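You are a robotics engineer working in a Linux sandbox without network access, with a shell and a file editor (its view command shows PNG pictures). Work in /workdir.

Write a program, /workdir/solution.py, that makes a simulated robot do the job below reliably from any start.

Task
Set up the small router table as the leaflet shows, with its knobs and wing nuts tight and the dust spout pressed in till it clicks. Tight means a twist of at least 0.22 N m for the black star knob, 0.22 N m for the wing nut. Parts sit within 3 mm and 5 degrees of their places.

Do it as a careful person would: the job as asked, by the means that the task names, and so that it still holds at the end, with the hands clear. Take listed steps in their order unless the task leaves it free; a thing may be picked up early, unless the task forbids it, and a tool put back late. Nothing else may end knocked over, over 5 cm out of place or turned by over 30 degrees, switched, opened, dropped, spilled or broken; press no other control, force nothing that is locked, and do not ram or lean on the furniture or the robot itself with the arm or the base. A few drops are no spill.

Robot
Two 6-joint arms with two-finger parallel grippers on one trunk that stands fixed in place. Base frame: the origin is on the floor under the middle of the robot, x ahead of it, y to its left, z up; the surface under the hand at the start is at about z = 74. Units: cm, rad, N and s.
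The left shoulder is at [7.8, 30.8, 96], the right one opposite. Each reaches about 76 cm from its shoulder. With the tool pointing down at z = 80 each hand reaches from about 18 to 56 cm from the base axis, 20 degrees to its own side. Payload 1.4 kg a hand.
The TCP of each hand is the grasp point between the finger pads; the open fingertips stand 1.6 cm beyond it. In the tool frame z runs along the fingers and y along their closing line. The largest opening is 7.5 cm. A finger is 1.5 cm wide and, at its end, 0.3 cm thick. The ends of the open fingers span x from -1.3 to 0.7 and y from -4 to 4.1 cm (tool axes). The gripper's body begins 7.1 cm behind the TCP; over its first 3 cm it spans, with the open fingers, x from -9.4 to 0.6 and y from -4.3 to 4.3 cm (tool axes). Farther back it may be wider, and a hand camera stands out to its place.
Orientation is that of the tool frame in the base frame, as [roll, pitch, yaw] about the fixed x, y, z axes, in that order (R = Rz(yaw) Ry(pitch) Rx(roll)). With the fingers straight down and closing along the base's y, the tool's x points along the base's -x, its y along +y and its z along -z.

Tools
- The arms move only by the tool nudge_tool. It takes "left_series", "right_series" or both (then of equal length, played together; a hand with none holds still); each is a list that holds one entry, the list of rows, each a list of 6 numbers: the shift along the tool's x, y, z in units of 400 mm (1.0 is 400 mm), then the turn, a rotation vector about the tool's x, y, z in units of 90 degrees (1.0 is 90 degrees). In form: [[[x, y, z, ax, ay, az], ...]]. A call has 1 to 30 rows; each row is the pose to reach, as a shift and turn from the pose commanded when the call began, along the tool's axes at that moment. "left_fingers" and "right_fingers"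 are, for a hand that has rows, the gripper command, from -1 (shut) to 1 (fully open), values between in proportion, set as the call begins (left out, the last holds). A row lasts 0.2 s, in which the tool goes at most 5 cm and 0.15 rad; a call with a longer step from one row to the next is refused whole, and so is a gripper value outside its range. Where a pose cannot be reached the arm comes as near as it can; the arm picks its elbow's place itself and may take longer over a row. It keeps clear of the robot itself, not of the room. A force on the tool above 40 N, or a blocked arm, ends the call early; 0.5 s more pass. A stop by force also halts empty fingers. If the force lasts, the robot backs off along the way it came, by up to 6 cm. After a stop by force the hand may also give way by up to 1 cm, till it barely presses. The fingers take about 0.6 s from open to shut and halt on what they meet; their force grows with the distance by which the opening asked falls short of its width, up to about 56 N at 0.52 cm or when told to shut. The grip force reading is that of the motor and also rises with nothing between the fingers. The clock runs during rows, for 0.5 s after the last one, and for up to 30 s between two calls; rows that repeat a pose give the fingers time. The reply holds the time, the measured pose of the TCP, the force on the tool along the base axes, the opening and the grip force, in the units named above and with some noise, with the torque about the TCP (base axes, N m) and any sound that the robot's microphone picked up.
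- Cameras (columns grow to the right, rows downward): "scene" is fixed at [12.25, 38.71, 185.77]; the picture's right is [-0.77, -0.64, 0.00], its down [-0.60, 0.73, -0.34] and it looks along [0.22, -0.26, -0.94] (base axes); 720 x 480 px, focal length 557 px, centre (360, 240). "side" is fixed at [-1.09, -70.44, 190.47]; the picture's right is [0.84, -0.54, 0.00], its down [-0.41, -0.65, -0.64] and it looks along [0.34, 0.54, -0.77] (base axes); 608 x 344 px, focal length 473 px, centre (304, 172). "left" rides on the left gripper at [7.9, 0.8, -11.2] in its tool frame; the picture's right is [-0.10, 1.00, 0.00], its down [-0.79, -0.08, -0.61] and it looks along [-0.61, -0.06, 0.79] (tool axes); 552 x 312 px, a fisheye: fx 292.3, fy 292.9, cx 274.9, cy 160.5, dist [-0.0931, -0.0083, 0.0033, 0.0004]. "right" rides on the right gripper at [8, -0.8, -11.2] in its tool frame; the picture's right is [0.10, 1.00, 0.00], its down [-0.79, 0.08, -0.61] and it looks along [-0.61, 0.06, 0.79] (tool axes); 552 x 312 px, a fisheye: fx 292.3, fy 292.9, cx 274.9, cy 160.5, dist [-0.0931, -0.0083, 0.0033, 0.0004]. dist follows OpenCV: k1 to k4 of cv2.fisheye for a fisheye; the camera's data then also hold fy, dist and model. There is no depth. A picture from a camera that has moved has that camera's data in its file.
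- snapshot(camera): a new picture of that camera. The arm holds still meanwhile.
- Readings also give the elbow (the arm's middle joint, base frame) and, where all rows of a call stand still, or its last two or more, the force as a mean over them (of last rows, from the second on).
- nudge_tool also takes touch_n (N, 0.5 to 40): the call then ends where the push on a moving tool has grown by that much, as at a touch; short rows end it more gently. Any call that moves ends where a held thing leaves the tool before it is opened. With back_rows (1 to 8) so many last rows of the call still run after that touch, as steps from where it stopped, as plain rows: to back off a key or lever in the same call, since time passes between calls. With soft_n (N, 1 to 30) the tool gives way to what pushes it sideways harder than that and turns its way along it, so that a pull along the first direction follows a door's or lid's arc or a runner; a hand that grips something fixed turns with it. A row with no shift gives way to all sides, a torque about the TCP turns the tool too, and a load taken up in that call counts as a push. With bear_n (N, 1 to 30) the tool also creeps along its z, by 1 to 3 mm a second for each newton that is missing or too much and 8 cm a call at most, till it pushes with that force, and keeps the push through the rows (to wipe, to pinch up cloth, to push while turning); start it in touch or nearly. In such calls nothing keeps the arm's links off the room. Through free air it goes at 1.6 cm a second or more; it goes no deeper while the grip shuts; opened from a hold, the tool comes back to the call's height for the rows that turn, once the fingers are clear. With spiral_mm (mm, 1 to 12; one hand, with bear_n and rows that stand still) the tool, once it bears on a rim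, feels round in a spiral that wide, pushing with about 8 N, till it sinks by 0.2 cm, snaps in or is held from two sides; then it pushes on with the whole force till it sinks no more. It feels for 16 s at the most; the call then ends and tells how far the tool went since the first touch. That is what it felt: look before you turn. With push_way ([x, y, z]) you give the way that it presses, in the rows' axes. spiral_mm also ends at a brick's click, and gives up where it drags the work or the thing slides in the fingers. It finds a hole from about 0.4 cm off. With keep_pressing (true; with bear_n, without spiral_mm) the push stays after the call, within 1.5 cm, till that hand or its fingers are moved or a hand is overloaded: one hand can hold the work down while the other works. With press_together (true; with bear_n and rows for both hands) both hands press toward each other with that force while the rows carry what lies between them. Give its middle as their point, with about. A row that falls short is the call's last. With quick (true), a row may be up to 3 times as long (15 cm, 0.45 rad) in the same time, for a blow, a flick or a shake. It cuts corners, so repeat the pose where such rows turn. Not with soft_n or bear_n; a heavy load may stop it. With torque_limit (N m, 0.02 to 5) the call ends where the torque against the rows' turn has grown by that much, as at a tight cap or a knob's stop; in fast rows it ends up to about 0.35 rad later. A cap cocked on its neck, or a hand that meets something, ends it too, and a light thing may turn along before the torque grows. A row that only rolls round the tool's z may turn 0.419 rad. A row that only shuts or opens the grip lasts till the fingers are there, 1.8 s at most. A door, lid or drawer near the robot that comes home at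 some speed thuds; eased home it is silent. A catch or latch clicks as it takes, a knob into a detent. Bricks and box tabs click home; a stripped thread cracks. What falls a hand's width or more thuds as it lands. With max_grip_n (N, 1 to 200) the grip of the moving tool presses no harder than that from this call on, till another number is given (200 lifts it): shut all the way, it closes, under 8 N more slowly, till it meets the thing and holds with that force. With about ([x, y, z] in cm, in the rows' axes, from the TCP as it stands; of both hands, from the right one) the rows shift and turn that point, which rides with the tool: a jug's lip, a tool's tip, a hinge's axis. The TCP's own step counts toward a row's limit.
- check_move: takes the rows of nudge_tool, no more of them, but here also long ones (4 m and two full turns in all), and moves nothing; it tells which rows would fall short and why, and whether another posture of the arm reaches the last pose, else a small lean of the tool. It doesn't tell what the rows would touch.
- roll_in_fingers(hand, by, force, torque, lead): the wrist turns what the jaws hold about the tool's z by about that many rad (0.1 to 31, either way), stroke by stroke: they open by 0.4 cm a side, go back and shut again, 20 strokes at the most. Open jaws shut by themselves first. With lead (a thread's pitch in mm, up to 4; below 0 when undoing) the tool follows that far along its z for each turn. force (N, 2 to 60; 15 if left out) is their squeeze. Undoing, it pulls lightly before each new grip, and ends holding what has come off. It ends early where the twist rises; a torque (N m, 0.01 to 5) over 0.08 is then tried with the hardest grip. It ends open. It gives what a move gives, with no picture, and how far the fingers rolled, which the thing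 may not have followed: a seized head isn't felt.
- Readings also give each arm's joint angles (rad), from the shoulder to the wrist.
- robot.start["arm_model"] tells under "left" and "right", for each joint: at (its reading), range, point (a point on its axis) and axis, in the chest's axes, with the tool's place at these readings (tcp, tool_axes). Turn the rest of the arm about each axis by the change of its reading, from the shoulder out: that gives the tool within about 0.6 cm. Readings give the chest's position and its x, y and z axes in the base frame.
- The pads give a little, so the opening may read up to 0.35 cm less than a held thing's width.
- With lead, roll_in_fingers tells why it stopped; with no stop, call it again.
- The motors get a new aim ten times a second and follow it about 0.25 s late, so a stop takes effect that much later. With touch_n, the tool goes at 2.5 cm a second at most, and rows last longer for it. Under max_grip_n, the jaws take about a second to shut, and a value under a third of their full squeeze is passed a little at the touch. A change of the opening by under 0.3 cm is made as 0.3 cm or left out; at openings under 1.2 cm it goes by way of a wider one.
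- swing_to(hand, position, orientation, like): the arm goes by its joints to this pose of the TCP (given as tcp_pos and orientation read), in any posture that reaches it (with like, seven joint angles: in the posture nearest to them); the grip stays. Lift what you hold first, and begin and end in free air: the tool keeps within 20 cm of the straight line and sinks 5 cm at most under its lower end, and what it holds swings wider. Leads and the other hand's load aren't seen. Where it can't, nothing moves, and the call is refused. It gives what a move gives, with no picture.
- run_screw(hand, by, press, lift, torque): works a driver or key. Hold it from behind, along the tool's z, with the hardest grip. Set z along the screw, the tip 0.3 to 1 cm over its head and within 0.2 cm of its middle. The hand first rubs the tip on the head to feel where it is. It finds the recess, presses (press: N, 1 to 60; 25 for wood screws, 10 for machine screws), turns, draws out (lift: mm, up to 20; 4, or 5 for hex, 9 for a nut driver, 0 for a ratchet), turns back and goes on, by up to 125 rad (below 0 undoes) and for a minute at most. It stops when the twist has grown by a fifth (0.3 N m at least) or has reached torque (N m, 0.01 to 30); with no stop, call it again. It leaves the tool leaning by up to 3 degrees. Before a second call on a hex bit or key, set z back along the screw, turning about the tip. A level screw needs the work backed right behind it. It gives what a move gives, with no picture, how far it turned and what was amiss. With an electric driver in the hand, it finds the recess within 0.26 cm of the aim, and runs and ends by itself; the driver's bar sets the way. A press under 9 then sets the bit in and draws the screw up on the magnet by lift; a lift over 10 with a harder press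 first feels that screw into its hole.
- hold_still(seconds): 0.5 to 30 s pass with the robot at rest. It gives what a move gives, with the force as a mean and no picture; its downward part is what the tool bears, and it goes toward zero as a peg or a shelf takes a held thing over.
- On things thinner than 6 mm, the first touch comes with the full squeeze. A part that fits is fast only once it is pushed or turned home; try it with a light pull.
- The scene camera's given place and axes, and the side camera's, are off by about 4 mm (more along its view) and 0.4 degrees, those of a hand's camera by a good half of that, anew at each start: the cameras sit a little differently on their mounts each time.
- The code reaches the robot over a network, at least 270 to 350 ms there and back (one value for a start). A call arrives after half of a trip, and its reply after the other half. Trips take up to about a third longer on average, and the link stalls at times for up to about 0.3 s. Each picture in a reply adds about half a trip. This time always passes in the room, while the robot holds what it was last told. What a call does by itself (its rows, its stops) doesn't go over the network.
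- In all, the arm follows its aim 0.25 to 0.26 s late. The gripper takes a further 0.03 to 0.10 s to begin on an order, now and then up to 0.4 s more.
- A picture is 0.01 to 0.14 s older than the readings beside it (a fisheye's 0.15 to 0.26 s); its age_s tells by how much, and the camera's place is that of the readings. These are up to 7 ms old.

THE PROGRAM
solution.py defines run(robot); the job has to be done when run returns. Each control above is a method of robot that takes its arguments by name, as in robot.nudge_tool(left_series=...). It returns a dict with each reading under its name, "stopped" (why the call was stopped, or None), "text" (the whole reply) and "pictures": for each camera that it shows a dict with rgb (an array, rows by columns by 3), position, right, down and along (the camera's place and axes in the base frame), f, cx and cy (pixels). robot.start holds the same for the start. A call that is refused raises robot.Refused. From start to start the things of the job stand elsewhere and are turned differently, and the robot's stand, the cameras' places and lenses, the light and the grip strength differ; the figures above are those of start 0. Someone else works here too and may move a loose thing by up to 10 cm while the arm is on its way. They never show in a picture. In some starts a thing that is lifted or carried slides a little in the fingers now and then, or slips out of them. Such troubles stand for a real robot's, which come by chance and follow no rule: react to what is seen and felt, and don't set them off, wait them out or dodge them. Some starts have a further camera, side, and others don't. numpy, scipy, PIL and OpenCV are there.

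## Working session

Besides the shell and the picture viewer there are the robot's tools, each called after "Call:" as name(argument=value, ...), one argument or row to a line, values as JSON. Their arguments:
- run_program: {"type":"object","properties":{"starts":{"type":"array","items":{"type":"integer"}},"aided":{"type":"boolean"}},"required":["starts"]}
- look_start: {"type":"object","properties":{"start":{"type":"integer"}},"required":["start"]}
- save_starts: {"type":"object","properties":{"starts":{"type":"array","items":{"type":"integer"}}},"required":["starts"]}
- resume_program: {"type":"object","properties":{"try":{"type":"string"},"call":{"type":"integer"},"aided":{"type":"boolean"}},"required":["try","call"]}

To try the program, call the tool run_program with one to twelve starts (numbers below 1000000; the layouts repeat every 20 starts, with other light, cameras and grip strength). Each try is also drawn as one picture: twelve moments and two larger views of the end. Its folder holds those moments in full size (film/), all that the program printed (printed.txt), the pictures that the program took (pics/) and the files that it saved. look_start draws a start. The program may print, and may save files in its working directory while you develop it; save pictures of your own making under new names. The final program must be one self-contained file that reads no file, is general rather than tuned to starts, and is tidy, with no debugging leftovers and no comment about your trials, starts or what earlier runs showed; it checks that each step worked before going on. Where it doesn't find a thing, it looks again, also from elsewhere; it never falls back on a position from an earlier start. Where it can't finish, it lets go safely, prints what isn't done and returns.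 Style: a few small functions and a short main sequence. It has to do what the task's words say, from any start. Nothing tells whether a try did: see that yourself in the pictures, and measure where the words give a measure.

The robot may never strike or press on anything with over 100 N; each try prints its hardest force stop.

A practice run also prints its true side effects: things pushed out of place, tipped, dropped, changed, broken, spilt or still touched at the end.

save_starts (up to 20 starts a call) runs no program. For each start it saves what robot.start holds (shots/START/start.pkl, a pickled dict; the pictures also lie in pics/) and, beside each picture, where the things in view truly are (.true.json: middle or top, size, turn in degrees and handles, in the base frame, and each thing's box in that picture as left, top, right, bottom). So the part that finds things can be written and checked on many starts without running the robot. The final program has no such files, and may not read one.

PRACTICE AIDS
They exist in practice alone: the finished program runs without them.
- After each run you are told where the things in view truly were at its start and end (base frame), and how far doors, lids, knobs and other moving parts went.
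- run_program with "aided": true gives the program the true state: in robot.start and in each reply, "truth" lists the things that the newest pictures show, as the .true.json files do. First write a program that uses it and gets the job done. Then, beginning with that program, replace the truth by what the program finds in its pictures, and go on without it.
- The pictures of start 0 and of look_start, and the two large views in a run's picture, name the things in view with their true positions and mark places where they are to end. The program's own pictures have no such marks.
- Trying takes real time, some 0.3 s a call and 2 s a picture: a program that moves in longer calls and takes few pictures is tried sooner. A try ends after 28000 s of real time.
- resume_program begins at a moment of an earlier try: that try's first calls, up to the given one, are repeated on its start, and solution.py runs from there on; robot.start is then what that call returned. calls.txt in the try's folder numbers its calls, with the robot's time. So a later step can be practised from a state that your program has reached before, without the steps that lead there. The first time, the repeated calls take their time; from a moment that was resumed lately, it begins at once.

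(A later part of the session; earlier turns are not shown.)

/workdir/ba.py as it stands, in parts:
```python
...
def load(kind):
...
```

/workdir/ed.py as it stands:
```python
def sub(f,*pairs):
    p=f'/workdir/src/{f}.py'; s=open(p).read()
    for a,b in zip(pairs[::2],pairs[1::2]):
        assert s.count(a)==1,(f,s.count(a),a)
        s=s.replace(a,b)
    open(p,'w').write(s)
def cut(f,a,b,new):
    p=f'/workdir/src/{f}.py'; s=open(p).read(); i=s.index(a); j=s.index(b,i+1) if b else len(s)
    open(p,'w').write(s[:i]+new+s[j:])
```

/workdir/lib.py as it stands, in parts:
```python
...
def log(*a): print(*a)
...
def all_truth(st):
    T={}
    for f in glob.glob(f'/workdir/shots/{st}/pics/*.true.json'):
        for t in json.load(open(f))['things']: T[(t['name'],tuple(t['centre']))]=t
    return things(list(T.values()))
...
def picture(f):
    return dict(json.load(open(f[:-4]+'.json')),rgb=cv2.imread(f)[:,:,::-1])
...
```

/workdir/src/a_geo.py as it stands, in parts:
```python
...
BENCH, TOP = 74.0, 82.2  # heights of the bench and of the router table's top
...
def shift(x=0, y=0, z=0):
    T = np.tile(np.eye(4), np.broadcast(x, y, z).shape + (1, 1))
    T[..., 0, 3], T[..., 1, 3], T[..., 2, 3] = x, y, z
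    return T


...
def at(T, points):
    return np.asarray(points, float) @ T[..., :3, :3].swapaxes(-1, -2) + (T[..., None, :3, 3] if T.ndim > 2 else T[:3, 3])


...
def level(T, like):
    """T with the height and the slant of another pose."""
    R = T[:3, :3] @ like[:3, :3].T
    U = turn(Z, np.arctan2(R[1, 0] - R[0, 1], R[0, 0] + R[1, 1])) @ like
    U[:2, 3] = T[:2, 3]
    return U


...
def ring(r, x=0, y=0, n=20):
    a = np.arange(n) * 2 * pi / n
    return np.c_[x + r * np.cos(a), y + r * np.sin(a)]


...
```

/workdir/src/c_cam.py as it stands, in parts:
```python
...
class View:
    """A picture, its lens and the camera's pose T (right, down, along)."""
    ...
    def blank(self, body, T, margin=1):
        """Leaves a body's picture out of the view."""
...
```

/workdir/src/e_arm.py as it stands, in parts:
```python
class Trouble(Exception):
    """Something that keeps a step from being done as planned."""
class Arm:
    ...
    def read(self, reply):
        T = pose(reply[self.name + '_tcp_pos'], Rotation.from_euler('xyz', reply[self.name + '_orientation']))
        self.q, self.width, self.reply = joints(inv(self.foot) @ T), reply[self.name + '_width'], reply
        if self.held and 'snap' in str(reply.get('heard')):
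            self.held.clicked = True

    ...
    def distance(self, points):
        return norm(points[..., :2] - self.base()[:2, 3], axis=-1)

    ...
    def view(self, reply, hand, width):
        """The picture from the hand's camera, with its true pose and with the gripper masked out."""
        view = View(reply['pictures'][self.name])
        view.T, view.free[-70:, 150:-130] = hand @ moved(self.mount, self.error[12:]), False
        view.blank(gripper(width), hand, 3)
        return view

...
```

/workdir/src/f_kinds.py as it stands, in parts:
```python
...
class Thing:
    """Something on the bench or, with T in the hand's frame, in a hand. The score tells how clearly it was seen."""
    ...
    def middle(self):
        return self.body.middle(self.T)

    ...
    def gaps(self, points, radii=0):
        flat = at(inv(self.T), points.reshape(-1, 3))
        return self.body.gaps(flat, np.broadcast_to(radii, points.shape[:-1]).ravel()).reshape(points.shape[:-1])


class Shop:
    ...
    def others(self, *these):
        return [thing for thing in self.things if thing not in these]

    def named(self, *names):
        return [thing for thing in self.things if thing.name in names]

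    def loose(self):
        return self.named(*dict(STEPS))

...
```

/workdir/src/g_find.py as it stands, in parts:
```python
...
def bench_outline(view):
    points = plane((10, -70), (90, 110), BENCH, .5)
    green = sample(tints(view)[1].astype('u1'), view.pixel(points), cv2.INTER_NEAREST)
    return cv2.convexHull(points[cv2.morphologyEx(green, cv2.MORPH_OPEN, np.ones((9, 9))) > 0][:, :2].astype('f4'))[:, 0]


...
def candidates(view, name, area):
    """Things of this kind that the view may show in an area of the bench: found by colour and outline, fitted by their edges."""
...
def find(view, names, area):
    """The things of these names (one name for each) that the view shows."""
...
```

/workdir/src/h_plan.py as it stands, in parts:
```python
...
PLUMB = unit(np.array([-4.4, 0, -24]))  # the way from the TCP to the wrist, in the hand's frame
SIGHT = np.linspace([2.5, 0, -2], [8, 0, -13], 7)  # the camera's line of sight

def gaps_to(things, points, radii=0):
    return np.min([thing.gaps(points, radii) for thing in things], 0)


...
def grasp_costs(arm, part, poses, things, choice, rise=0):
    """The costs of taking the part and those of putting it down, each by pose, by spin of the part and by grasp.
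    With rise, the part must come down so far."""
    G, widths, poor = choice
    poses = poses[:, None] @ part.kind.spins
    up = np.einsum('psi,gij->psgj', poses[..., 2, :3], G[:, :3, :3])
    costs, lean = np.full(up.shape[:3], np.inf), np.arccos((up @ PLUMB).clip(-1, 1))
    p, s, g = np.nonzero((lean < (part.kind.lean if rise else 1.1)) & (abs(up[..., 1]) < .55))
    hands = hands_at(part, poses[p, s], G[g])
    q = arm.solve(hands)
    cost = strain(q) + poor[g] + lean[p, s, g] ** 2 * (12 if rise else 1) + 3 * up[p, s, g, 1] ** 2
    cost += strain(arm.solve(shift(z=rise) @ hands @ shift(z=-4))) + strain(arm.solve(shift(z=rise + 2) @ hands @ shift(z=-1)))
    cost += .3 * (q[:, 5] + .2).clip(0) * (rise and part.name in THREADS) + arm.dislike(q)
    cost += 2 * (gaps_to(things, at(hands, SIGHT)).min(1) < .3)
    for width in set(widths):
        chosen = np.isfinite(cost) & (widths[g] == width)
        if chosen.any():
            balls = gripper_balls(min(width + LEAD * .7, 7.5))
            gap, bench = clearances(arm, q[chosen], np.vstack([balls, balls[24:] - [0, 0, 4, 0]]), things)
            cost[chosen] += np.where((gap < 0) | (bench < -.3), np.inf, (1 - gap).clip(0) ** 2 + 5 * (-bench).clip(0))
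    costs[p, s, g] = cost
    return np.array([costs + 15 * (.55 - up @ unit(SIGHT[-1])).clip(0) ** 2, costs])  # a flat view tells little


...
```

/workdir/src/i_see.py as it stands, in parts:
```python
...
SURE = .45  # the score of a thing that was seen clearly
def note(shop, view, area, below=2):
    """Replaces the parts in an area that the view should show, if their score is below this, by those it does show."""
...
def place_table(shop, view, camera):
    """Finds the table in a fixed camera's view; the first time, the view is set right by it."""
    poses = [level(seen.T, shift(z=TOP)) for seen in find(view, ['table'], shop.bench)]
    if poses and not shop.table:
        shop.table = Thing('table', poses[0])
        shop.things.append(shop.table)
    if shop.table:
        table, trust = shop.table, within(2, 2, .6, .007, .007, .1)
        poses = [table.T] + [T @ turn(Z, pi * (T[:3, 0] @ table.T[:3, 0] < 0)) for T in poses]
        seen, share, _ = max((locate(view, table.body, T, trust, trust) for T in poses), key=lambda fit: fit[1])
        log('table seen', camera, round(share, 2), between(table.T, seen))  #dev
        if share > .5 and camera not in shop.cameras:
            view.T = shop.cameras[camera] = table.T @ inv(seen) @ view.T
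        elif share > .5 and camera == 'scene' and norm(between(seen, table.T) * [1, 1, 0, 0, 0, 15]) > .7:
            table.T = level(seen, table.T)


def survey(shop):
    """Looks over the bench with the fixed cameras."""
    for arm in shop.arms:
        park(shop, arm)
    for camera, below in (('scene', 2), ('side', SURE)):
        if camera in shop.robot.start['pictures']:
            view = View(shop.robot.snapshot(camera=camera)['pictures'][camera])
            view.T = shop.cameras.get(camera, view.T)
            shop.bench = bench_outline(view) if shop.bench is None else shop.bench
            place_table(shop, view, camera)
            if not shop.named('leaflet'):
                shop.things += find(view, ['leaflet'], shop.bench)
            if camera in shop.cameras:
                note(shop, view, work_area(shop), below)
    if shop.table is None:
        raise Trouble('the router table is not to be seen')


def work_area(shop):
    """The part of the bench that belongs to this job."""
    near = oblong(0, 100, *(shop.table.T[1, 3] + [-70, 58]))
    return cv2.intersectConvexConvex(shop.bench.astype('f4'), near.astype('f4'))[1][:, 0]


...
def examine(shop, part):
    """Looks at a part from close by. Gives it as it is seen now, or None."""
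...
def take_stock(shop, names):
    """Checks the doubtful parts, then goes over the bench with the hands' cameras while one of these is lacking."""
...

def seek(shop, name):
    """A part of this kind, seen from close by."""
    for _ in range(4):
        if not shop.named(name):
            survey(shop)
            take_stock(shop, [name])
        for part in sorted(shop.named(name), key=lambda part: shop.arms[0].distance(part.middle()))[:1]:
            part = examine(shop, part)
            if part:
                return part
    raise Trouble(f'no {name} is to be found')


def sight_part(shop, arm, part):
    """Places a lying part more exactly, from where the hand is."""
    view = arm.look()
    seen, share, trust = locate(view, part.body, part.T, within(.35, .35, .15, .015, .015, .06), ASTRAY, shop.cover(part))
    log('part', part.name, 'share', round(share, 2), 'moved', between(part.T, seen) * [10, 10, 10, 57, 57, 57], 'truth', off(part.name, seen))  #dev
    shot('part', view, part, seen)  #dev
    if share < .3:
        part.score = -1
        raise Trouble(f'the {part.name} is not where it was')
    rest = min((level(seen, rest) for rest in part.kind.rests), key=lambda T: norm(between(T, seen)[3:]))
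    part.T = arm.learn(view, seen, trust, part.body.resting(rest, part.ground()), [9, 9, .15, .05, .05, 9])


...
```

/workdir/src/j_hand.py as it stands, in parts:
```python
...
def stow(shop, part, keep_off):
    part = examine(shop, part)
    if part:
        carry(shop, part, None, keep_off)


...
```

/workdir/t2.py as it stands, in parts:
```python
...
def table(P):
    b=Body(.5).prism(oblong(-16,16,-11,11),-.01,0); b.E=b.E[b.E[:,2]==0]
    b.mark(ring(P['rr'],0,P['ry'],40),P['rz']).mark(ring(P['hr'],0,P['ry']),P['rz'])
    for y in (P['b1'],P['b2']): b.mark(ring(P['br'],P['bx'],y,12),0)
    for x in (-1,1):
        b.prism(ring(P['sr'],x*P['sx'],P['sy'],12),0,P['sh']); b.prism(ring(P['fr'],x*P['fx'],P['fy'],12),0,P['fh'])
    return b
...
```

View /workdir/view/sv.png

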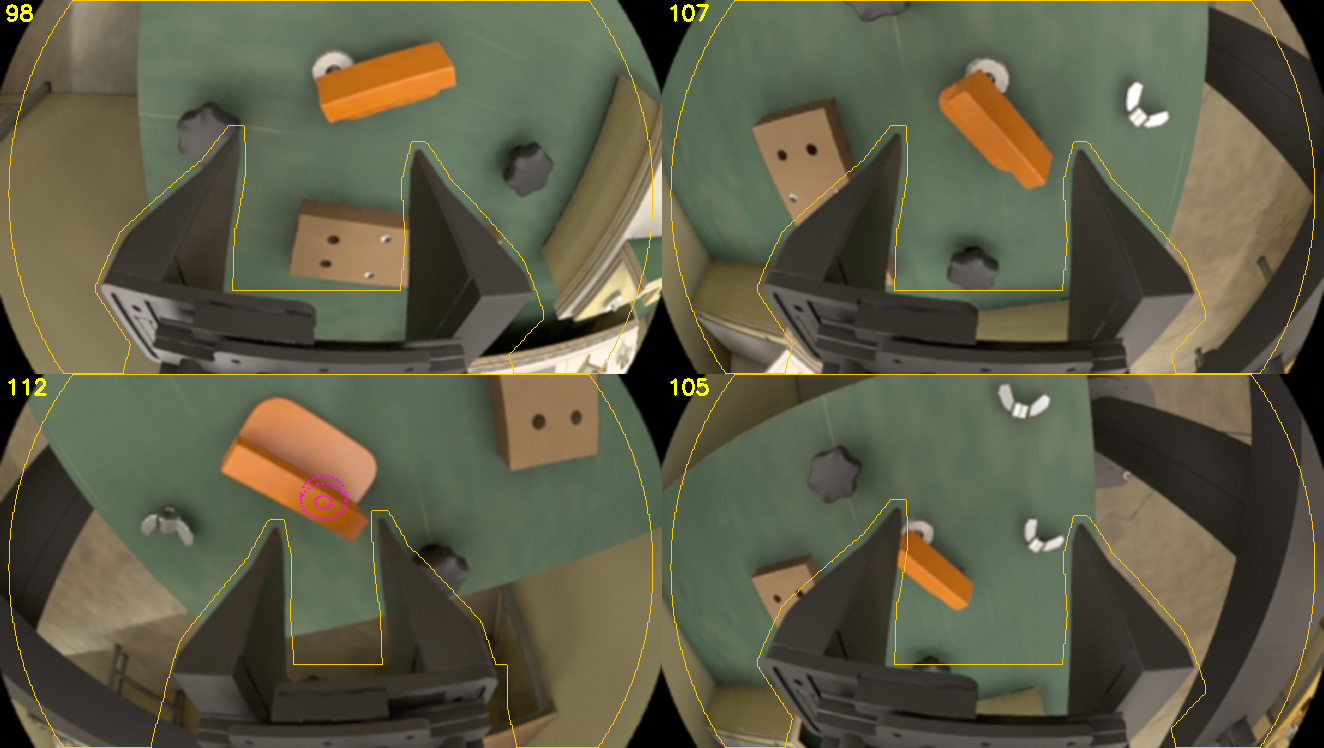

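```bash
cd /workdir && cat > t34.py <<'E'
"""leaflet/table finder on shots and run pictures"""
exec(open('lib.py').read())
import time
from multiprocessing import Pool
def one(a):
    tag,pic,st=a
    v=View(pic); b=bench_outline(v); tr=all_truth(st%20)
    T=find(v,['table'],b)
    if not T: return f'{tag} NO TABLE'
    v.blank(T[0].body,T[0].T)
    L=candidates(v,'leaflet',b); t=tr.get('leaflet',[None])[0]
    s=f"{tag} table {T[0].T[:2,3]} {T[0].score:.2f} true leaflet {t and (t['centre'][:2],t['yaw'])} "
    for l in sorted(L,key=lambda l:-l.score)[:3]: s+=f" | {l.T[:2,3]} y{np.degrees(np.arctan2(l.T[1,0],l.T[0,0])):.0f} {l.score:.2f} {np.array(l.dev)}"
    return s
jobs=[(f's{st}',pickle.load(open(f'shots/{st}/start.pkl','rb'))['pictures']['scene'],st) for st in range(20)]
for d in sorted(glob.glob('runs/026_*')):
    f=sorted(glob.glob(d+'/pics/*_scene.png'))[1]; jobs.append((d[5:],picture(f),int(d.split('start')[1])))
with Pool(6) as p:
    for s in p.imap(one,jobs): print(s,flush=True)
E
nproc; time OMP_NUM_THREADS=1 OPENBLAS_NUM_THREADS=1 python3 t34.py
```

```text
2
s0 table [46.64 12.07] 0.85 true leaflet None  | [68.8  11.94] y-90 0.64 [0.67 0.94]
s1 table [80.72 37.22] 0.32 true leaflet ([69.3, 22.0], -90.0)  | [70.22 13.75] y-90 0.37 [0.54 0.53] | [35.37 26.95] y-119 0.22 [0.52 0.18]
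s2 table [35.51 16.81] 0.56 true leaflet ([64.3, 17.0], -90.0)  | [64.33 16.82] y-90 0.69 [0.71 0.97] | [25.16 65.49] y-90 0.29 [0.57 0.29] | [51.86 79.18] y-121 0.19 [0.32 0.41]
s3 table [49.89 16.79] 0.89 true leaflet None  | [75.32 17.63] y-90 0.78 [0.79 0.99] | [ 63.17 -10.22] y30 0.08 [0.25 0.  ]
s4 table [50.87 15.78] 0.80 true leaflet None  | [72.73 16.36] y-90 0.77 [0.78 0.99] | [51.62 80.09] y98 0.15 [0.32 0.23]
s5 table [47.05 14.8 ] 0.76 true leaflet None  | [73.55 17.59] y-90 0.74 [0.8  0.89] | [51.11 84.31] y91 0.22 [0.43 0.3 ]
s6 table [50.6  14.54] 0.90 true leaflet None  | [73.63 12.04] y-90 0.83 [0.85 0.96]
s7 table [49.94 24.07] 0.75 true leaflet None  | [73.27 22.18] y-90 0.78 [0.8  0.96]
s8 table [46.64 16.81] 0.87 true leaflet None  | [74.25 16.74] y-90 0.77 [0.77 0.99] | [33.47 51.1 ] y-92 0.21 [0.51 0.16] | [62.51 77.81] y-110 0.14 [0.31 0.2 ]
s9 table [46.51 22.53] 0.69 true leaflet None  | [70.65 21.19] y-90 0.70 [0.82 0.79]
s10 table [49.24 27.92] 0.82 true leaflet None  | [73.77 27.69] y-90 0.67 [0.8  0.78] | [ 22.16 101.53] y90 0.34 [0.58 0.42]
s11 table [45.21 31.45] 0.77 true leaflet None  | [75.32 31.29] y-90 0.65 [0.72 0.87]
s12 table [41.9  28.88] 0.66 true leaflet None  | [68.03 32.71] y-89 0.76 [0.83 0.88]
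s13 table [55.08 26.68] 0.40 true leaflet None  | [79.68 27.18] y-90 0.69 [0.8  0.82]
s14 table [49.56 29.02] 0.86 true leaflet None  | [74.13 27.57] y-91 0.74 [0.86 0.8 ]
s15 table [44.35 17.26] 0.59 true leaflet ([69.3, 17.0], -90.0)  | [69.36 17.  ] y-90 0.76 [0.85 0.86]
s16 table [46.05 22.08] 0.87 true leaflet None  | [69.85 21.92] y-90 0.72 [0.73 0.98]
s17 table [54.34 15.07] 0.82 true leaflet None  | [78.25 12.74] y-90 0.81 [0.82 0.98]
s18 table [71.09 36.45] 0.36 true leaflet ([64.3, 22.0], -90.0)  | [63.74  8.17] y171 0.27 [0.48 0.38] | [36.63 36.94] y3 0.26 [0.51 0.3 ] | [ 26.34 -29.41] y71 0.21 [0.45 0.25]
s19 table [49.89 25.1 ] 0.89 true leaflet None  | [73.63 20.97] y-90 0.73 [0.75 0.96]
026_start0 table [46.64 12.06] 0.85 true leaflet None  | [68.81 11.94] y-90 0.67 [0.71 0.93]
026_start10 table [49.24 27.92] 0.81 true leaflet None  | [73.77 27.69] y-90 0.67 [0.8  0.77] | [ 22.17 100.1 ] y90 0.33 [0.56 0.4 ]
026_start11 table [45.2  31.46] 0.84 true leaflet None  | [75.32 31.29] y-90 0.65 [0.72 0.86]
026_start13 table [55.09 26.63] 0.85 true leaflet None  | [78.31 27.27] y-90 0.68 [0.8  0.78]
026_start17 table [54.34 15.07] 0.82 true leaflet None  | [78.25 12.74] y-90 0.81 [0.82 0.98]
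026_start19 table [49.89 25.1 ] 0.88 true leaflet None  | [73.63 20.97] y-90 0.74 [0.76 0.96]
026_start2 table [35.5  16.83] 0.91 true leaflet ([64.3, 17.0], -90.0)  | [64.32 16.82] y-90 0.70 [0.72 0.97] | [26.17 65.54] y-90 0.27 [0.55 0.27] | [33.02 76.34] y3 0.13 [0.32 0.15]
026_start3 table [49.89 16.8 ] 0.89 true leaflet None  | [75.32 17.63] y-90 0.77 [0.78 0.99] | [ 43.93 -24.39] y0 0.10 [0.35 0.  ]
026_start5 table [47.04 14.79] 0.77 true leaflet None  | [73.54 17.6 ] y-90 0.74 [0.81 0.87] | [51.11 84.31] y91 0.21 [0.43 0.28]
026_start6 table [50.6  14.54] 0.89 true leaflet None  | [73.63 12.05] y-90 0.84 [0.87 0.96]
026_start7 table [49.94 24.09] 0.80 true leaflet None  | [73.26 22.18] y-90 0.79 [0.81 0.96]
026_start8 table [46.64 16.82] 0.87 true leaflet None  | [74.25 16.75] y-90 0.77 [0.78 0.99] | [34.34 62.65] y-90 0.32 [0.6  0.33] | [62.65 77.8 ] y-109 0.14 [0.31 0.19]
real	0m9.496s
user	0m17.664s
sys	0m0.325s
```

```bash
cd /workdir && cat > /tmp/e.py <<'E'
from ed import *
sub('i_see', """    poses = [level(seen.T, shift(z=TOP)) for seen in find(view, ['table'], shop.bench)]
""", """    poses = [level(seen.T, shift(z=TOP)) for seen in find(view, ['table'], shop.bench) if seen.score > SURE]
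""", """            if not shop.named('leaflet'):
                shop.things += find(view, ['leaflet'], shop.bench)
            if camera in shop.cameras:
                note(shop, view, work_area(shop), below)
    if shop.table is None:
        raise Trouble('the router table is not to be seen')
""", """            if camera in shop.cameras:
                view.blank(shop.table.body, shop.table.T)
                for leaflet in find(view, ['leaflet'], shop.bench):
                    if leaflet.score > SURE and (camera == 'scene' or not shop.named('leaflet')):
                        shop.things = shop.others(*shop.named('leaflet')) + [leaflet]
                note(shop, view, work_area(shop), below)
    if not shop.named('leaflet'):
        raise Trouble('the router table and its leaflet are not to be seen')
""")
cut('i_see', 'def seek', 'def sight_part', '''def seek(shop, name):
    """A part of this kind, seen from close by; what lies on it or hides it is moved away first."""
    for _ in range(4):
        if not shop.named(name):
            survey(shop)
            take_stock(shop, [name])
        for part in sorted(shop.named(name), key=lambda part: shop.arms[0].distance(part.middle()))[:1]:
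            seen = examine(shop, part)
            over = [other for other in shop.loose() if other is not seen and other.gaps(part.middle()) < 2]
            if over and not (seen and seen.score > SURE):
                stow(shop, over[0], [Thing(name, shift(x, y) @ part.T) for x, y in ring(4, n=6)])
                seen = examine(shop, part)
            if seen:
                return seen
    raise Trouble(f'no {name} is to be found')


''')
sub('h_plan', "SIGHT = np.linspace([2.5, 0, -2], [8, 0, -13], 7)", "SIGHT = np.geomspace([1, 1e-3, -1], [8, 1e-3, -14], 10)",
 "cost += 2 * (gaps_to(things, at(hands, SIGHT)).min(1) < .3)", "cost += 3 * (gaps_to(things, at(hands, SIGHT)).min(1) < .3)")
E
PYTHONPATH=. python3 /tmp/e.py; grep -v "follow\|learn\|table left\|table right\|route\|noted\|^\[[0-9 ]*\] part\|^\[[0-9 ]*\] held" runs/027_start7/log.txt | cut -c1-190 | tail -62
```

```text
[43 161] grip fence 5.98 F [0.7, -1.3, 5.4] M [0.09, 0.63, 0.09] w 5.98 lag [  9.  28.  10. -15.   3.  11.]
[45 163] STATE held
[55 182] peck fence 0 [ 2.91  0.25 24.71  3.37 -9.15  1.4 ] F [5.0, 0.7, 3.2] M [-0.2, -0.06, -0.1] w 5.98 lag [ -6. -21.  24. -33. -12. -15.] TRUE [ 3.57  0.25 27.  ] tilt 1 yaw 0.0
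[58 186] peck fence 1 [-1.91  0.99 14.64  0.74 11.65  1.78] F [0.8, -0.3, -1.9] M [0.04, 0.02, 0.01] w 5.98 lag [ -1.   6.  -2. -20.  -1.   0.] TRUE [ 0.57  0.25 14.  ] tilt 0 yaw 0.0
[59 188] press 0 [-1.84  0.42  0.17  3.21  8.39  1.23] F [3.0, -0.5, 0.6] M [-0.22, -0.05, 0.07] w 5.98 lag [ -6. -21.  14. -40.   1.   1.]
[63 193] check fence 0.9 [ 1.12  0.2   0.19 -0.01 -0.32  0.06] TRUE [ 0.57 -0.75 -0.  ] tilt 0 yaw 0.0
[64 193] DONE fence TRUE [ 0.57 -0.75 -0.  ] tilt 0 yaw 0.0
[64 193] STATE 1
[64 193] haul [-3.5  -7.68  1.4 ] [-6.13  5.14  0.  ] cost 2.0 far [0. 0. 0. 0. 0. 0. 0. 0. 0. 0. 0.] yaw -3.0 edge 2.1 []
[68 207] stud 0.53
[69 210] hauled [  9.92  -9.25   0.45 -30.7  -36.89 -14.59] F [9.3, -9.0, -0.5] M [-0.02, 0.36, 0.1] w 0.55 lag [  39.  -20.   42.  131. -130.   -6.]
[74 222] examine washer [34.36  5.86 74.4 ]
[76 228] plan washer [34.02  5.77] 16 cost 2.2 left first 0.0 to goal 0.7 lean 11.0 10.0
[82 245] grip washer 2.22 F [-0.2, 1.3, 7.1] M [0.03, 0.05, -0.04] w 2.22 lag [ -6.  23.  15. -17.  17. -10.]
[84 247] STATE held
[94 266] peck washer 0 [  3.5   -1.5   16.96  -3.6  -16.11  -0.38] F [4.1, -1.9, 6.8] M [0.06, 0.05, -0.05] w 2.22 lag [  7.   0.  35. -33.  18. -15.] TRUE [ 5.5 -4.  15. ] tilt 1 yaw 133.0
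[97 270] peck washer 1 [ 0.79 -0.7  14.96 -1.73 -3.61 -1.48] F [2.6, -1.0, 9.9] M [0.07, 0.07, -0.05] w 2.22 lag [  7.  32.  33. -40.  15. -17.] TRUE [ 1.5 -2.  15. ] tilt 1 yaw 133.0
[100 274] peck washer 2 [ 1.09 -1.81 15.04 -3.21 -4.96 -3.18] F [1.1, -0.9, 7.1] M [-0.01, 0.08, 0.04] w 2.22 lag [  2.  31.  35. -40.  -1.  15.] TRUE [ 2.5 -2.  15. ] tilt 1 yaw 133.0
[103 279] peck washer 3 [-0.12 -0.31  6.91  4.27  3.73 -2.91] F [0.5, -0.4, 1.1] M [0.06, 0.02, 0.02] w 2.22 lag [  8.  21.  20. -26.  19.  15.] TRUE [ 0.5 -0.   6. ] tilt 2 yaw 133.0
[104 281] press 0 [ 0.2  -0.09  1.81  0.37 -0.26  6.53] F [5.7, -2.1, 1.0] M [0.08, -0.01, -0.02] w 2.22 lag [  6. -40.  23. -31.  17.  -9.]
[105 282] press 4 [ 0.1  -1.2   0.87  0.72 -1.77  0.48] F [3.7, -0.7, 8.4] M [-0.03, 0.03, 0.03] w 2.22 lag [  2.  16.  32. -22.  22.  18.]
[109 287] check washer 0.93 [ 0.32  0.28  0.12 -0.15  0.01 -0.26] TRUE [ 0.5 -0.  -0. ] tilt 0 yaw 134.0
[110 287] DONE washer TRUE [ 0.5 -0.  -0. ] tilt 0 yaw 134.0
[110 287] STATE 2
[110 287] examine washer [50.79 -8.07 74.4 ]
[115 308] plan washer [50.44 -8.  ] 16 cost 2.8 left first 0.2 to goal 1.1 lean 21.0 21.0
[124 339] grip washer 2.18 F [-1.4, 1.4, 0.4] M [-0.03, 0.04, 0.02] w 2.18 lag [ -6.   9.  24.  -1. -14.   8.]
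[126 341] STATE held
[136 362] peck washer 0 [  3.82   1.06  15.23  -0.08 -13.1    9.52] F [0.7, 0.6, 7.8] M [-0.01, 0.11, 0.0] w 2.18 lag [  5.  31.  31. -28.  15.  -7.] TRUE [ 6.5 -1.  15. ] tilt 1 yaw -116.0
[139 366] peck washer 1 [ 2.21  0.6  14.94  0.27 -5.81  8.13] F [1.1, 1.0, 7.9] M [-0.11, 0.05, -0.07] w 2.18 lag [  6.  30.  32. -36. -15.  -8.] TRUE [ 3.5 -1.  15. ] tilt 1 yaw -116.0
[142 370] peck washer 2 [ 1.75  1.08 15.1   0.07 -5.97  5.26] F [-0.4, 0.4, 7.3] M [-0.12, 0.05, -0.04] w 2.18 lag [  4.  31.  31. -37. -17. -12.] TRUE [ 3.5 -0.  15. ] tilt 1 yaw -116.0
[145 374] peck washer 3 [ 2.04  0.43 14.82  0.05 -5.99  5.12] F [0.5, 0.2, 8.6] M [-0.03, 0.1, -0.04] w 2.18 lag [  6.  30.  31. -36. -16. -11.] TRUE [ 3.5 -0.  15. ] tilt 1 yaw -116.0
[148 378] peck washer 4 [ 0.47  0.68 15.05  0.7  -5.37 -2.11] F [0.1, -0.2, 6.4] M [-0.07, 0.06, 0.06] w 2.18 lag [  5.  35.  25. -37.  -1.  12.] TRUE [ 2.5 -0.  15. ] tilt 1 yaw -117.0
[156 389] peck washer 5 [  2.75   1.34  16.09  -0.63 -10.22   2.78] F [0.9, 1.6, 8.8] M [-0.08, 0.1, -0.01] w 2.18 lag [ -9.  32.  34. -37.  -2.   1.] TRUE [ 4.5 -0.  15. ] tilt 1 yaw -116.0
[159 393] peck washer 6 [ 1.67  0.47 15.15  0.37 -5.86  0.17] F [2.2, 0.4, 9.8] M [-0.09, 0.07, -0.05] w 2.18 lag [ -0.  31.  31. -38. -17.  -0.] TRUE [ 1.5 -1.  15. ] tilt 2 yaw -116.0
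[162 398] peck washer 7 [ 0.77  0.11 14.02  1.67  0.89  1.01] F [-1.5, -0.5, 3.8] M [0.05, 0.05, -0.05] w 2.18 lag [  7.  28.  33. -43.  18. -14.] TRUE [ 0.5 -0.  14. ] tilt 2 yaw -117.0
[165 402] peck washer 8 [ 1.91  1.37 15.67 -0.25 -6.2   0.51] F [1.5, 1.3, 10.5] M [-0.09, 0.15, 0.0] w 2.18 lag [  4.  30.  35. -42.  14.  14.] TRUE [ 2.5 -0.  15. ] tilt 2 yaw -117.0
[168 406] peck washer 9 [ 0.82  0.84 15.09 -1.08 -4.52  2.39] F [1.1, 0.1, 7.6] M [-0.05, 0.08, -0.03] w 2.18 lag [  4.  33.  29. -39. -18.   0.] TRUE [ 2.5 -0.  15. ] tilt 2 yaw -117.0
[176 417] peck washer 10 [  4.72   0.77  14.83   2.1  -17.69   2.75] F [1.3, 0.8, 8.2] M [-0.1, 0.09, 0.01] w 2.18 lag [ -0.  32.  28. -23. -17.  19.] TRUE [ 6.5 -0.  15. ] tilt 1 yaw -116.0
[179 421] peck washer 11 [ 0.93  0.95 15.22  1.32 -7.02  2.08] F [1.0, 0.2, 7.7] M [-0.09, 0.11, 0.02] w 2.18 lag [ -1.  36.  24. -34.  -0.  16.] TRUE [ 2.5 -0.  15. ] tilt 2 yaw -116.0
[182 426] peck washer 12 [-0.73  0.94  8.3   3.95  3.42 -0.72] F [-1.3, -0.7, 2.0] M [-0.08, 0.05, -0.03] w 2.18 lag [ -0.  25.  15. -25. -12.  14.] TRUE [ 0.5 -0.   8. ] tilt 2 yaw -117.0
[183 428] press 0 [-0.72  0.41  0.7   2.4   6.82  6.39] F [1.0, 1.0, 4.4] M [-0.01, 0.03, -0.07] w 2.18 lag [  0.  25.  23. -34.  21. -10.]
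[187 433] check washer 0.9 [-0.24 -0.17  0.06 -0.27 -0.03  0.06] TRUE [ 0.5 -0.  -0. ] tilt 0 yaw -117.0
[188 433] DONE washer TRUE [ 0.5 -0.  -0. ] tilt 0 yaw -117.0
[188 433] STATE 3
[188 433] examine knob [48.1   2.98 75.17]
[190 440] plan knob [47.87  2.7 ] 44 cost 1.5 left first 0.0 to goal 0.0 lean 15.0 10.0
[197 463] grip knob 3.52 F [-3.6, 2.2, 3.5] M [-0.01, -0.02, 0.02] w 3.52 lag [  9.  27.   8. -15.  16.  10.]
[199 465] STATE held
[208 480] peck knob 0 [ 1.39 -0.2   5.36 -4.03 -3.75  3.03] F [3.2, 0.3, 4.6] M [-0.34, 0.4, -0.02] w 3.52 lag [ -1.  -3.  30. -34. -18.   1.] TRUE [0.5 0.  7. ] tilt 0 yaw 61.0
[211 486] pull 0.14391166101525243 F [-3.1, 0.7, -10.2] M [0.2, -0.49, 0.09] w 3.52 lag [  0. -41. -46.  50.   1.  -0.]
[214 493] screw 1.12 6.78 [-1.59 -1.42  0.04 -4.3   9.71  9.63] F [-3.4, 1.1, 0.7] M [-0.03, -0.23, 0.06] w 3.52 lag [ -5.  23. -11.  13.   9.  27.]
[219 510] screw 1.08 6.16 [-0.42  0.25 -0.77  6.36  2.39  4.4 ] F [-6.8, 2.4, -0.2] M [-0.16, -0.98, 0.02] w 3.52 lag [ -4.  25. -18.  21.  21.  22.]
[226 530] screw 1.08 5.53 [-0.49  2.04 -0.56  7.58  0.81  2.41] F [-7.7, 2.6, -0.2] M [-0.07, -0.96, 0.02] w 3.52 lag [ -7.  30. -26.  25.  23.  17.]
[232 550] screw 1.08 4.91 [-0.52  1.35 -0.22  9.49  2.39  6.58] F [-7.5, 2.5, 1.1] M [-0.26, -1.03, 0.03] w 3.52 lag [ -5.  26. -18.  19.  24.  24.]
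[238 569] screw 1.08 4.28 [-0.28  1.38 -0.86 10.38  5.21  4.5 ] F [-7.1, 4.9, 0.0] M [-0.52, -0.94, 0.02] w 3.52 lag [ -5.  20. -10.  14.  24.  21.]
[244 588] screw 1.08 3.66 [-0.38  1.24 -0.4   9.01  0.52  8.05] F [-3.4, 2.0, 0.2] M [0.06, -0.18, 0.1] w 3.52 lag [ -5.  28. -21.  24.  24.  25.]
[250 607] screw 1.08 3.03 [-0.5   1.77 -1.37  8.69  0.5   3.61] F [-8.1, 3.6, 0.7] M [-0.2, -1.02, 0.03] w 3.52 lag [ -6.  29. -27.  27.  24.  20.]
[256 626] screw 1.08 2.41 [-0.15  1.62 -0.72 11.55  2.69  2.99] F [-7.2, 3.9, -0.5] M [-0.42, -1.03, 0.06] w 3.52 lag [ -5.  23. -14.  17.  26.  20.]
[263 647] screw 1.08 1.78 [-0.32  1.68 -0.61  9.    1.45  2.72] F [-7.7, 2.0, -0.7] M [-0.11, -1.03, 0.02] w 3.52 lag [ -6.  27. -21.  22.  24.  19.]
[266 656] HALT time
[266 656] END real 945 cpu 74
```

```bash
cd /workdir && awk -F'[][ ]' '$2>=126 && $2<=162' runs/027_start7/log.txt | cut -c1-175
```

```text
[126 341] held washer share 0.73 moved [-2.08 -0.25 -0.91  0.    0.07 -0.  ] truth [-0.56 -1.99  3.7 ] tilt 1.5/1 yaw 10.0/-107.0 w 2.18
[126 341] STATE held
[126 341] route left [51.83 39.02 88.34] len 82.0 gap [2.9  1.22] 2.6
[128 351]    follow left 29 miss [-0.97 -0.74 -1.42 -0.95 11.6  -6.88]
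[129 353]    follow left 2 miss [ 2.53 -0.2   1.26  3.58 -5.1  -0.39]
[130 353] table left share 0.75 sd [0.3  0.53 0.4  3.67 3.92 3.19]
[130 353] learn left 1.4 [-0.72  2.48 -0.25  2.29 -1.    0.47]
[130 353] held washer share 0.75 moved [ 0.18  0.2   0.08  0.01 -0.18 -0.  ] truth [-0.88  4.1   1.68] tilt 0.4/1 yaw 0.1/-117.0 w 2.18
[131 355]    follow left 2 miss [ 2.22 -0.54  0.62 -1.01 -9.03 -5.57]
[132 355] table left share 0.75 sd [0.3  0.57 0.41 3.49 3.79 3.2 ]
[132 355] learn left 0.1 [-0.29 -0.13  0.38 -0.64 -0.45  1.55]
[132 355] held washer share 0.71 moved [ 0.05 -0.05 -0.07 -0.02 -0.06  0.01] truth [-0.76  3.77  1.76] tilt 0.6/1 yaw -0.1/-117.0 w 2.18
[133 358]    follow left 2 miss [-1.1  -0.6  -0.8  -0.85  8.76  3.36]
[134 359]    follow left 2 miss [ 2.73  0.56  2.05  4.92 -9.98 -2.94]
[135 362]    follow left 7 miss [  3.56   1.02   6.18  -0.08 -13.1    9.52]
[136 362] peck washer 0 [  3.82   1.06  15.23  -0.08 -13.1    9.52] F [0.7, 0.6, 7.8] M [-0.01, 0.11, 0.0] w 2.18 lag [  5.  31.  31. -28.  15.  -7.] TRUE [ 6.5 -1.  15. ] til
[137 364]    follow left 2 miss [-0.91 -1.22  0.17 -2.41  4.95 -3.88]
[138 366]    follow left 6 miss [ 2.08  0.56  5.91  0.27 -5.81  8.13]
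[139 366] peck washer 1 [ 2.21  0.6  14.94  0.27 -5.81  8.13] F [1.1, 1.0, 7.9] M [-0.11, 0.05, -0.07] w 2.18 lag [  6.  30.  32. -36. -15.  -8.] TRUE [ 3.5 -1.  15. ] tilt 1 
[140 368]    follow left 2 miss [-0.19 -1.24  1.9  -3.45  3.16 -3.51]
[141 370]    follow left 6 miss [ 1.63  1.06  6.07  0.07 -5.97  5.26]
[142 370] peck washer 2 [ 1.75  1.08 15.1   0.07 -5.97  5.26] F [-0.4, 0.4, 7.3] M [-0.12, 0.05, -0.04] w 2.18 lag [  4.  31.  31. -37. -17. -12.] TRUE [ 3.5 -0.  15. ] tilt 1
[143 372]    follow left 2 miss [-0.34 -1.1  -0.11 -2.18  1.37 -5.77]
[144 374]    follow left 5 miss [ 1.92  0.41  5.8   0.05 -5.99  5.12]
[145 374] peck washer 3 [ 2.04  0.43 14.82  0.05 -5.99  5.12] F [0.5, 0.2, 8.6] M [-0.03, 0.1, -0.04] w 2.18 lag [  6.  30.  31. -36. -16. -11.] TRUE [ 3.5 -0.  15. ] tilt 1 y
[146 376]    follow left 2 miss [ 0.58 -1.17 -1.19 -0.   -3.94 -0.39]
[147 378]    follow left 5 miss [ 0.39  0.68  6.03  0.7  -5.37 -2.11]
[148 378] peck washer 4 [ 0.47  0.68 15.05  0.7  -5.37 -2.11] F [0.1, -0.2, 6.4] M [-0.07, 0.06, 0.06] w 2.18 lag [  5.  35.  25. -37.  -1.  12.] TRUE [ 2.5 -0.  15. ] tilt 1 
[149 381]    follow left 2 miss [-1.65 -1.6   0.46 -3.07  7.05  1.4 ]
[150 381] table left share 0.74 sd [0.28 0.58 0.41 3.43 3.94 2.72]
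[150 381] learn left 0.8 [ 0.52 -1.2   0.35  2.33 -0.8  -3.33]
[150 381] held washer share 0.69 moved [-0.09  0.14 -0.02  0.01 -0.03 -0.  ] truth [-0.04  1.87  2.19] tilt 0.4/2 yaw 0.4/-116.0 w 2.18
[151 383]    follow left 2 miss [  1.75   1.81  -0.03   5.74 -10.25  -1.63]
[152 383] table left share 0.74 sd [0.29 0.61 0.43 3.64 3.81 3.25]
[152 383] learn left 0.7 [-1.   -0.13 -0.84  0.88  1.29  1.64]
[152 383] held washer share 0.69 moved [ 0.06 -0.04 -0.04 -0.03 -0.12  0.01] truth [-0.78  1.89  0.7 ] tilt 0.8/1 yaw -0.0/-117.0 w 2.18
[153 386]    follow left 2 miss [-1.22  0.51  0.34  0.24  4.94  3.42]
[154 387]    follow left 2 miss [ 1.25  1.25  0.59  0.   -2.73  2.98]
[155 389]    follow left 6 miss [  2.57   1.34   7.04  -0.63 -10.22   2.78]
[156 389] peck washer 5 [  2.75   1.34  16.09  -0.63 -10.22   2.78] F [0.9, 1.6, 8.8] M [-0.08, 0.1, -0.01] w 2.18 lag [ -9.  32.  34. -37.  -2.   1.] TRUE [ 4.5 -0.  15. ] ti
[157 391]    follow left 2 miss [-0.4  -0.03 -0.16 -1.98  2.98  0.24]
[158 393]    follow left 5 miss [ 1.56  0.46  6.12  0.37 -5.86  0.17]
[159 393] peck washer 6 [ 1.67  0.47 15.15  0.37 -5.86  0.17] F [2.2, 0.4, 9.8] M [-0.09, 0.07, -0.05] w 2.18 lag [ -0.  31.  31. -38. -17.  -0.] TRUE [ 1.5 -1.  15. ] tilt 2 
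[160 395]    follow left 2 miss [-1.36 -0.91 -0.06  0.22  7.47 -3.55]
[161 398]    follow left 6 miss [0.78 0.08 5.04 1.67 0.89 1.01]
[162 398] peck washer 7 [ 0.77  0.11 14.02  1.67  0.89  1.01] F [-1.5, -0.5, 3.8] M [0.05, 0.05, -0.05] w 2.18 lag [  7.  28.  33. -43.  18. -14.] TRUE [ 0.5 -0.  14. ] tilt 2
```

```bash
cd /workdir && cat > t35.py <<'E'
exec(open('lib.py').read())
for run in sys.argv[1:]:
    D=pickle.load(open(f'runs/{run}/log.pkl','rb')); R=[r for r in D['rec'] if r['h']=='left']
    q=np.array([r['q'] for r in R]); aim=np.array([r['aim'] for r in R]); F=np.array([r['f'] for r in R]); dq=np.diff(q,axis=0); lag=(aim-q)[1:]*1e3
    out=run+' '
    for j in range(6):
        for s in (1,-1):
            m=(dq[:,j]*s>.004)&(abs(dq).max(1)<.3)&(abs(F[1:,2])<5)&(lag[:,j]*s>0)
            if m.sum()>3: out+=f"{np.median(lag[m,j]):4.0f}±{np.diff(np.percentile(lag[m,j],[16,84]))[0]/2:.0f} "
            else: out+='   --  '
        out+='|'
    print(out)
E
python3 t35.py $(ls runs | grep "^025\|^023\|027_start[17]")
```

```text
023_start1    5±1   -6±2 |  25±4  -35±4 |  10±6  -21±4 |  21±5  -21±4 |  21±3  -20±1 |  15±5  -15±2 |
023_start18    --     --  |  15±9  -25±11 |  10±3    --  |   --   -21±2 |   --     --  |  13±2    --  |
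025_start0    6±2   -5±1 |  24±4  -35±6 |  13±6  -20±5 |  18±4  -19±6 |  21±5  -19±1 |  16±4  -15±2 |
025_start1    5±1   -6±2 |  19±7  -30±7 |  15±5  -22±4 |  20±5  -24±5 |  18±3  -17±4 |  14±9  -14±2 |
025_start10    6±2   -6±2 |  25±8  -36±7 |  13±7  -24±10 |  20±8  -19±5 |  18±3  -16±3 |  16±4  -15±2 |
025_start18    8±1   -8±3 |  24±10  -39±7 |  13±7  -23±9 |  22±7  -22±5 |  19±1  -19±2 |  13±2  -12±1 |
025_start3    --     --  |  16±7  -38±3 |   --   -23±15 |  25±11  -24±5 |  20±4    --  |  12±3  -14±2 |
025_start4    5±2   -5±2 |  23±4  -31±4 |  13±4  -25±4 |  20±3  -21±5 |  15±1  -17±1 |  12±2  -13±2 |
025_start7    7±2   -7±2 |  23±5  -33±4 |  14±5  -21±3 |  14±3  -18±5 |  16±2    --  |  12±2  -13±2 |
025_start8    --     --  |   --     --  |   --     --  |   --     --  |   --     --  |   --     --  |
027_start11    7±2    --  |  23±8  -38±6 |  11±5  -16±5 |  20±2  -25±6 |   --     --  |  15±1  -14±1 |
027_start7    8±2   -6±2 |  24±5  -38±3 |  20±7  -18±5 |  16±5  -23±7 |  18±1  -15±3 |  12±2  -12±2 |
```

```bash
cd /workdir && python3 - <<'E'
exec(open('lib.py').read())
D=pickle.load(open('runs/027_start7/log.pkl','rb')); R=[r for r in D['rec'] if r['h']=='left' and 126<=r['call']<=183]
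for a,b in zip(R,R[1:]):
    print(b['call'],'dq',((b['q']-a['q'])*1e3).round().astype(int),'lag',((b['aim']-b['q'])*1e3).round().astype(int),'Fz',b['f'][2])
E
```

```text
128 dq [535  34 705  43  64 506] lag [  8  18  25   9 -15  10] Fz 1.3
129 dq [ -1  -3  20 -43   1 -10] lag [  9 -41  25 -23   2 -14] Fz 0.3
131 dq [  4  -2  12 -10   0  12] lag [  7 -37  17 -17 -20  12] Fz 0.8
133 dq [  0   3  -2  19  -5 -12] lag [  7  -8  19  17 -14 -11] Fz -0.1
134 dq [  0  -2   5 -25   4   9] lag [  7 -37  21 -20  18  14] Fz 0.4
135 dq [  2   7  10 -19   3 -14] lag [  5  31  31 -28  15  -7] Fz 7.8
137 dq [-3 -6 -7 34 -4 14] lag [  1 -38 -19  16 -18  14] Fz -2.7
138 dq [  3   6   6 -26  -2 -12] lag [  6  30  32 -36 -15  -8] Fz 7.9
140 dq [ -3  -6 -13  31   5  12] lag [  1 -38 -12  11  -2  15] Fz -1.9
141 dq [  4   5  14 -30  -4  -8] lag [  4  31  31 -37 -17 -12] Fz 7.3
143 dq [-2 -8 -2 20  4 12] lag [  1 -37  -3  21  -2  12] Fz -1.5
144 dq [  3   6   5 -21  -4 -12] lag [  6  30  31 -36 -16 -11] Fz 8.6
146 dq [-7 -3 -4 10  2  4] lag [ -4  -3 -29  35   0  18] Fz -1.3
147 dq [ 6  3  3 -7  0  6] lag [  5  35  25 -37  -1  12] Fz 6.4
149 dq [ -7  -9 -18  37  -3 -11] lag [ -4 -36 -21  16 -17 -12] Fz -1.6
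151 dq [ -1   3   5 -26  -6  10] lag [ -8  29  -7 -11 -13  12] Fz 0.6
153 dq [  0   2  -1  20   4 -10] lag [ -7  27  -2  18  18 -14] Fz 0.1
154 dq [  0   8   0 -18   2   1] lag [ -8  24  22 -24  16   1] Fz 1.5
155 dq [  0   0   8 -14  -1   0] lag [ -9  32  34 -37  -2   1] Fz 8.8
157 dq [  2 -11   5  21  -2   5] lag [  0 -39  18  20 -17  16] Fz -0.2
158 dq [  0   4   6 -20   0  -1] lag [  0  31  31 -38 -17   0] Fz 9.8
160 dq [ 3 -6 -6 26  1  7] lag [  8 -38 -18  15   1  14] Fz -1.9
161 dq [  1   8   6 -21   1  -6] lag [  7  28  33 -43  18 -14] Fz 3.8
163 dq [ -6  -3 -17  24   1  -2] lag [ -4  -3 -14  13  17   2] Fz -1.3
164 dq [  7   8   7 -24   3   6] lag [  4  30  35 -42  14  14] Fz 10.5
166 dq [-7 -7 -5 25 -3 -4] lag [ -5 -36 -22  15 -19 -16] Fz -2.1
167 dq [  6   6   7 -25  -1   0] lag [  4  33  29 -39 -18   0] Fz 7.6
169 dq [ -6 -12 -16  33   1  -1] lag [ -6 -39 -17  19 -18   0] Fz -1.8
171 dq [  2  15 -12  -6  -5   0] lag [ -1  18 -11 -25 -16  -1] Fz -0.5
173 dq [ 1 -8  9 -5  7  0] lag [  0 -41  22 -23  16   0] Fz 0.0
174 dq [ -3   7  11 -22   0  -7] lag [ -6  27  10  -8  -2 -12] Fz 0.4
175 dq [  2   3   2 -13  -3   3] lag [  0  32  28 -23 -17  19] Fz 8.2
177 dq [ -3 -10  -5  31  -2  -2] lag [ -7 -34 -21  23 -15   1] Fz -1.9
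178 dq [  2   4  12 -22   3   2] lag [ -1  36  24 -34   0  16] Fz 7.7
180 dq [-2 -6 -8 29  1 -2] lag [ -7 -38 -19  13  -1   2] Fz -2.7
181 dq [  1  11  24 -40  -8   5] lag [  0  25  15 -25 -12  14] Fz 2.0
183 dq [ -1  10  14 -23   4 -11] lag [  0  25  23 -34  21 -10] Fz 4.4
```

```bash
cd /workdir && grep -n "\.line(\|\.follow(" src/*.py | cut -c1-170
```

```text
src/e_arm.py:132:        self.follow(self.solve(np.array([moved(start, step * share) for share in shares])), **options)
src/e_arm.py:135:        self.follow([self.angles()])
src/e_arm.py:140:        self.line(shift(z=.8) @ start, .5)
src/e_arm.py:144:        self.line(start, .5)
src/h_plan.py:149:        arm.follow(route(shop, arm, q))
src/h_plan.py:156:    arm.follow(route(shop, arm, arm.solve(T)), opening=opening and min(opening, 7.5))
src/j_hand.py:9:    arm.line(hands_at(part, part.T, G) @ shift(z=-2.2))
src/j_hand.py:11:    arm.line(hands_at(part, part.T, G), 1)
src/j_hand.py:16:    arm.line(arm.hand() @ shift(z=-4), 1.5)
src/j_hand.py:35:    arm.line(shift(z=2) @ arm.hand() @ shift(z=-1), 1.5)
src/j_hand.py:52:    arm.line(shift(z=.6) @ T @ inv(part.T), 1.5)
src/j_hand.py:53:    arm.line(shift(z=-.15) @ T @ inv(part.T), .5)
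src/j_hand.py:97:    arm.line(shift(z=.8) @ start, 1)
src/j_hand.py:98:    arm.line(start, .5, push=push)
src/j_hand.py:100:    arm.line(shift(*step) @ start, .8, push=push)
src/j_hand.py:101:    arm.line(shift(*(step + 2 * Z)) @ start, 1)
src/j_hand.py:194:    arm.line(start, 1)
src/j_hand.py:197:    arm.line(shift(*step) @ start, 1, push=np.r_[7 * unit(step), 0, 0, 0])
src/k_job.py:16:        arm.line(shift(z=height) @ table @ place @ inv(arm.held.T), 1)
src/k_job.py:37:            arm.line(shift(z=top + .6) @ shop.table.T @ place @ inv(part.T), 1)
src/k_job.py:40:        arm.line(shift(z=top + .2) @ seat @ inv(part.T), 1)
src/k_job.py:41:        arm.line(shift(z=top - .6) @ seat @ inv(part.T), .3)
src/k_job.py:54:    arm.follow(arm.solve(seat @ shift(z=heights) @ turn(Z, -angles) @ G), **options)
src/k_job.py:71:    arm.line(seat @ shift(z=height) @ G, .5)
src/k_job.py:93:        arm.line(shift(z=-.05) @ seat @ inv(arm.held.T), .5, push=np.r_[0, 0, -force, 0, 0, 0])
src/k_job.py:102:    arm.line(seat @ inv(arm.held.T), .5, push=np.r_[0, 0, -3, 0, 0, 0])
src/k_job.py:110:                arm.line(hand, .5, push=np.r_[0, 0, -force, 0, 0, 0])
src/k_job.py:112:        arm.line(hand)
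src/k_job.py:178:    arm.line(shift(z=3) @ arm.hand(), 1)
```

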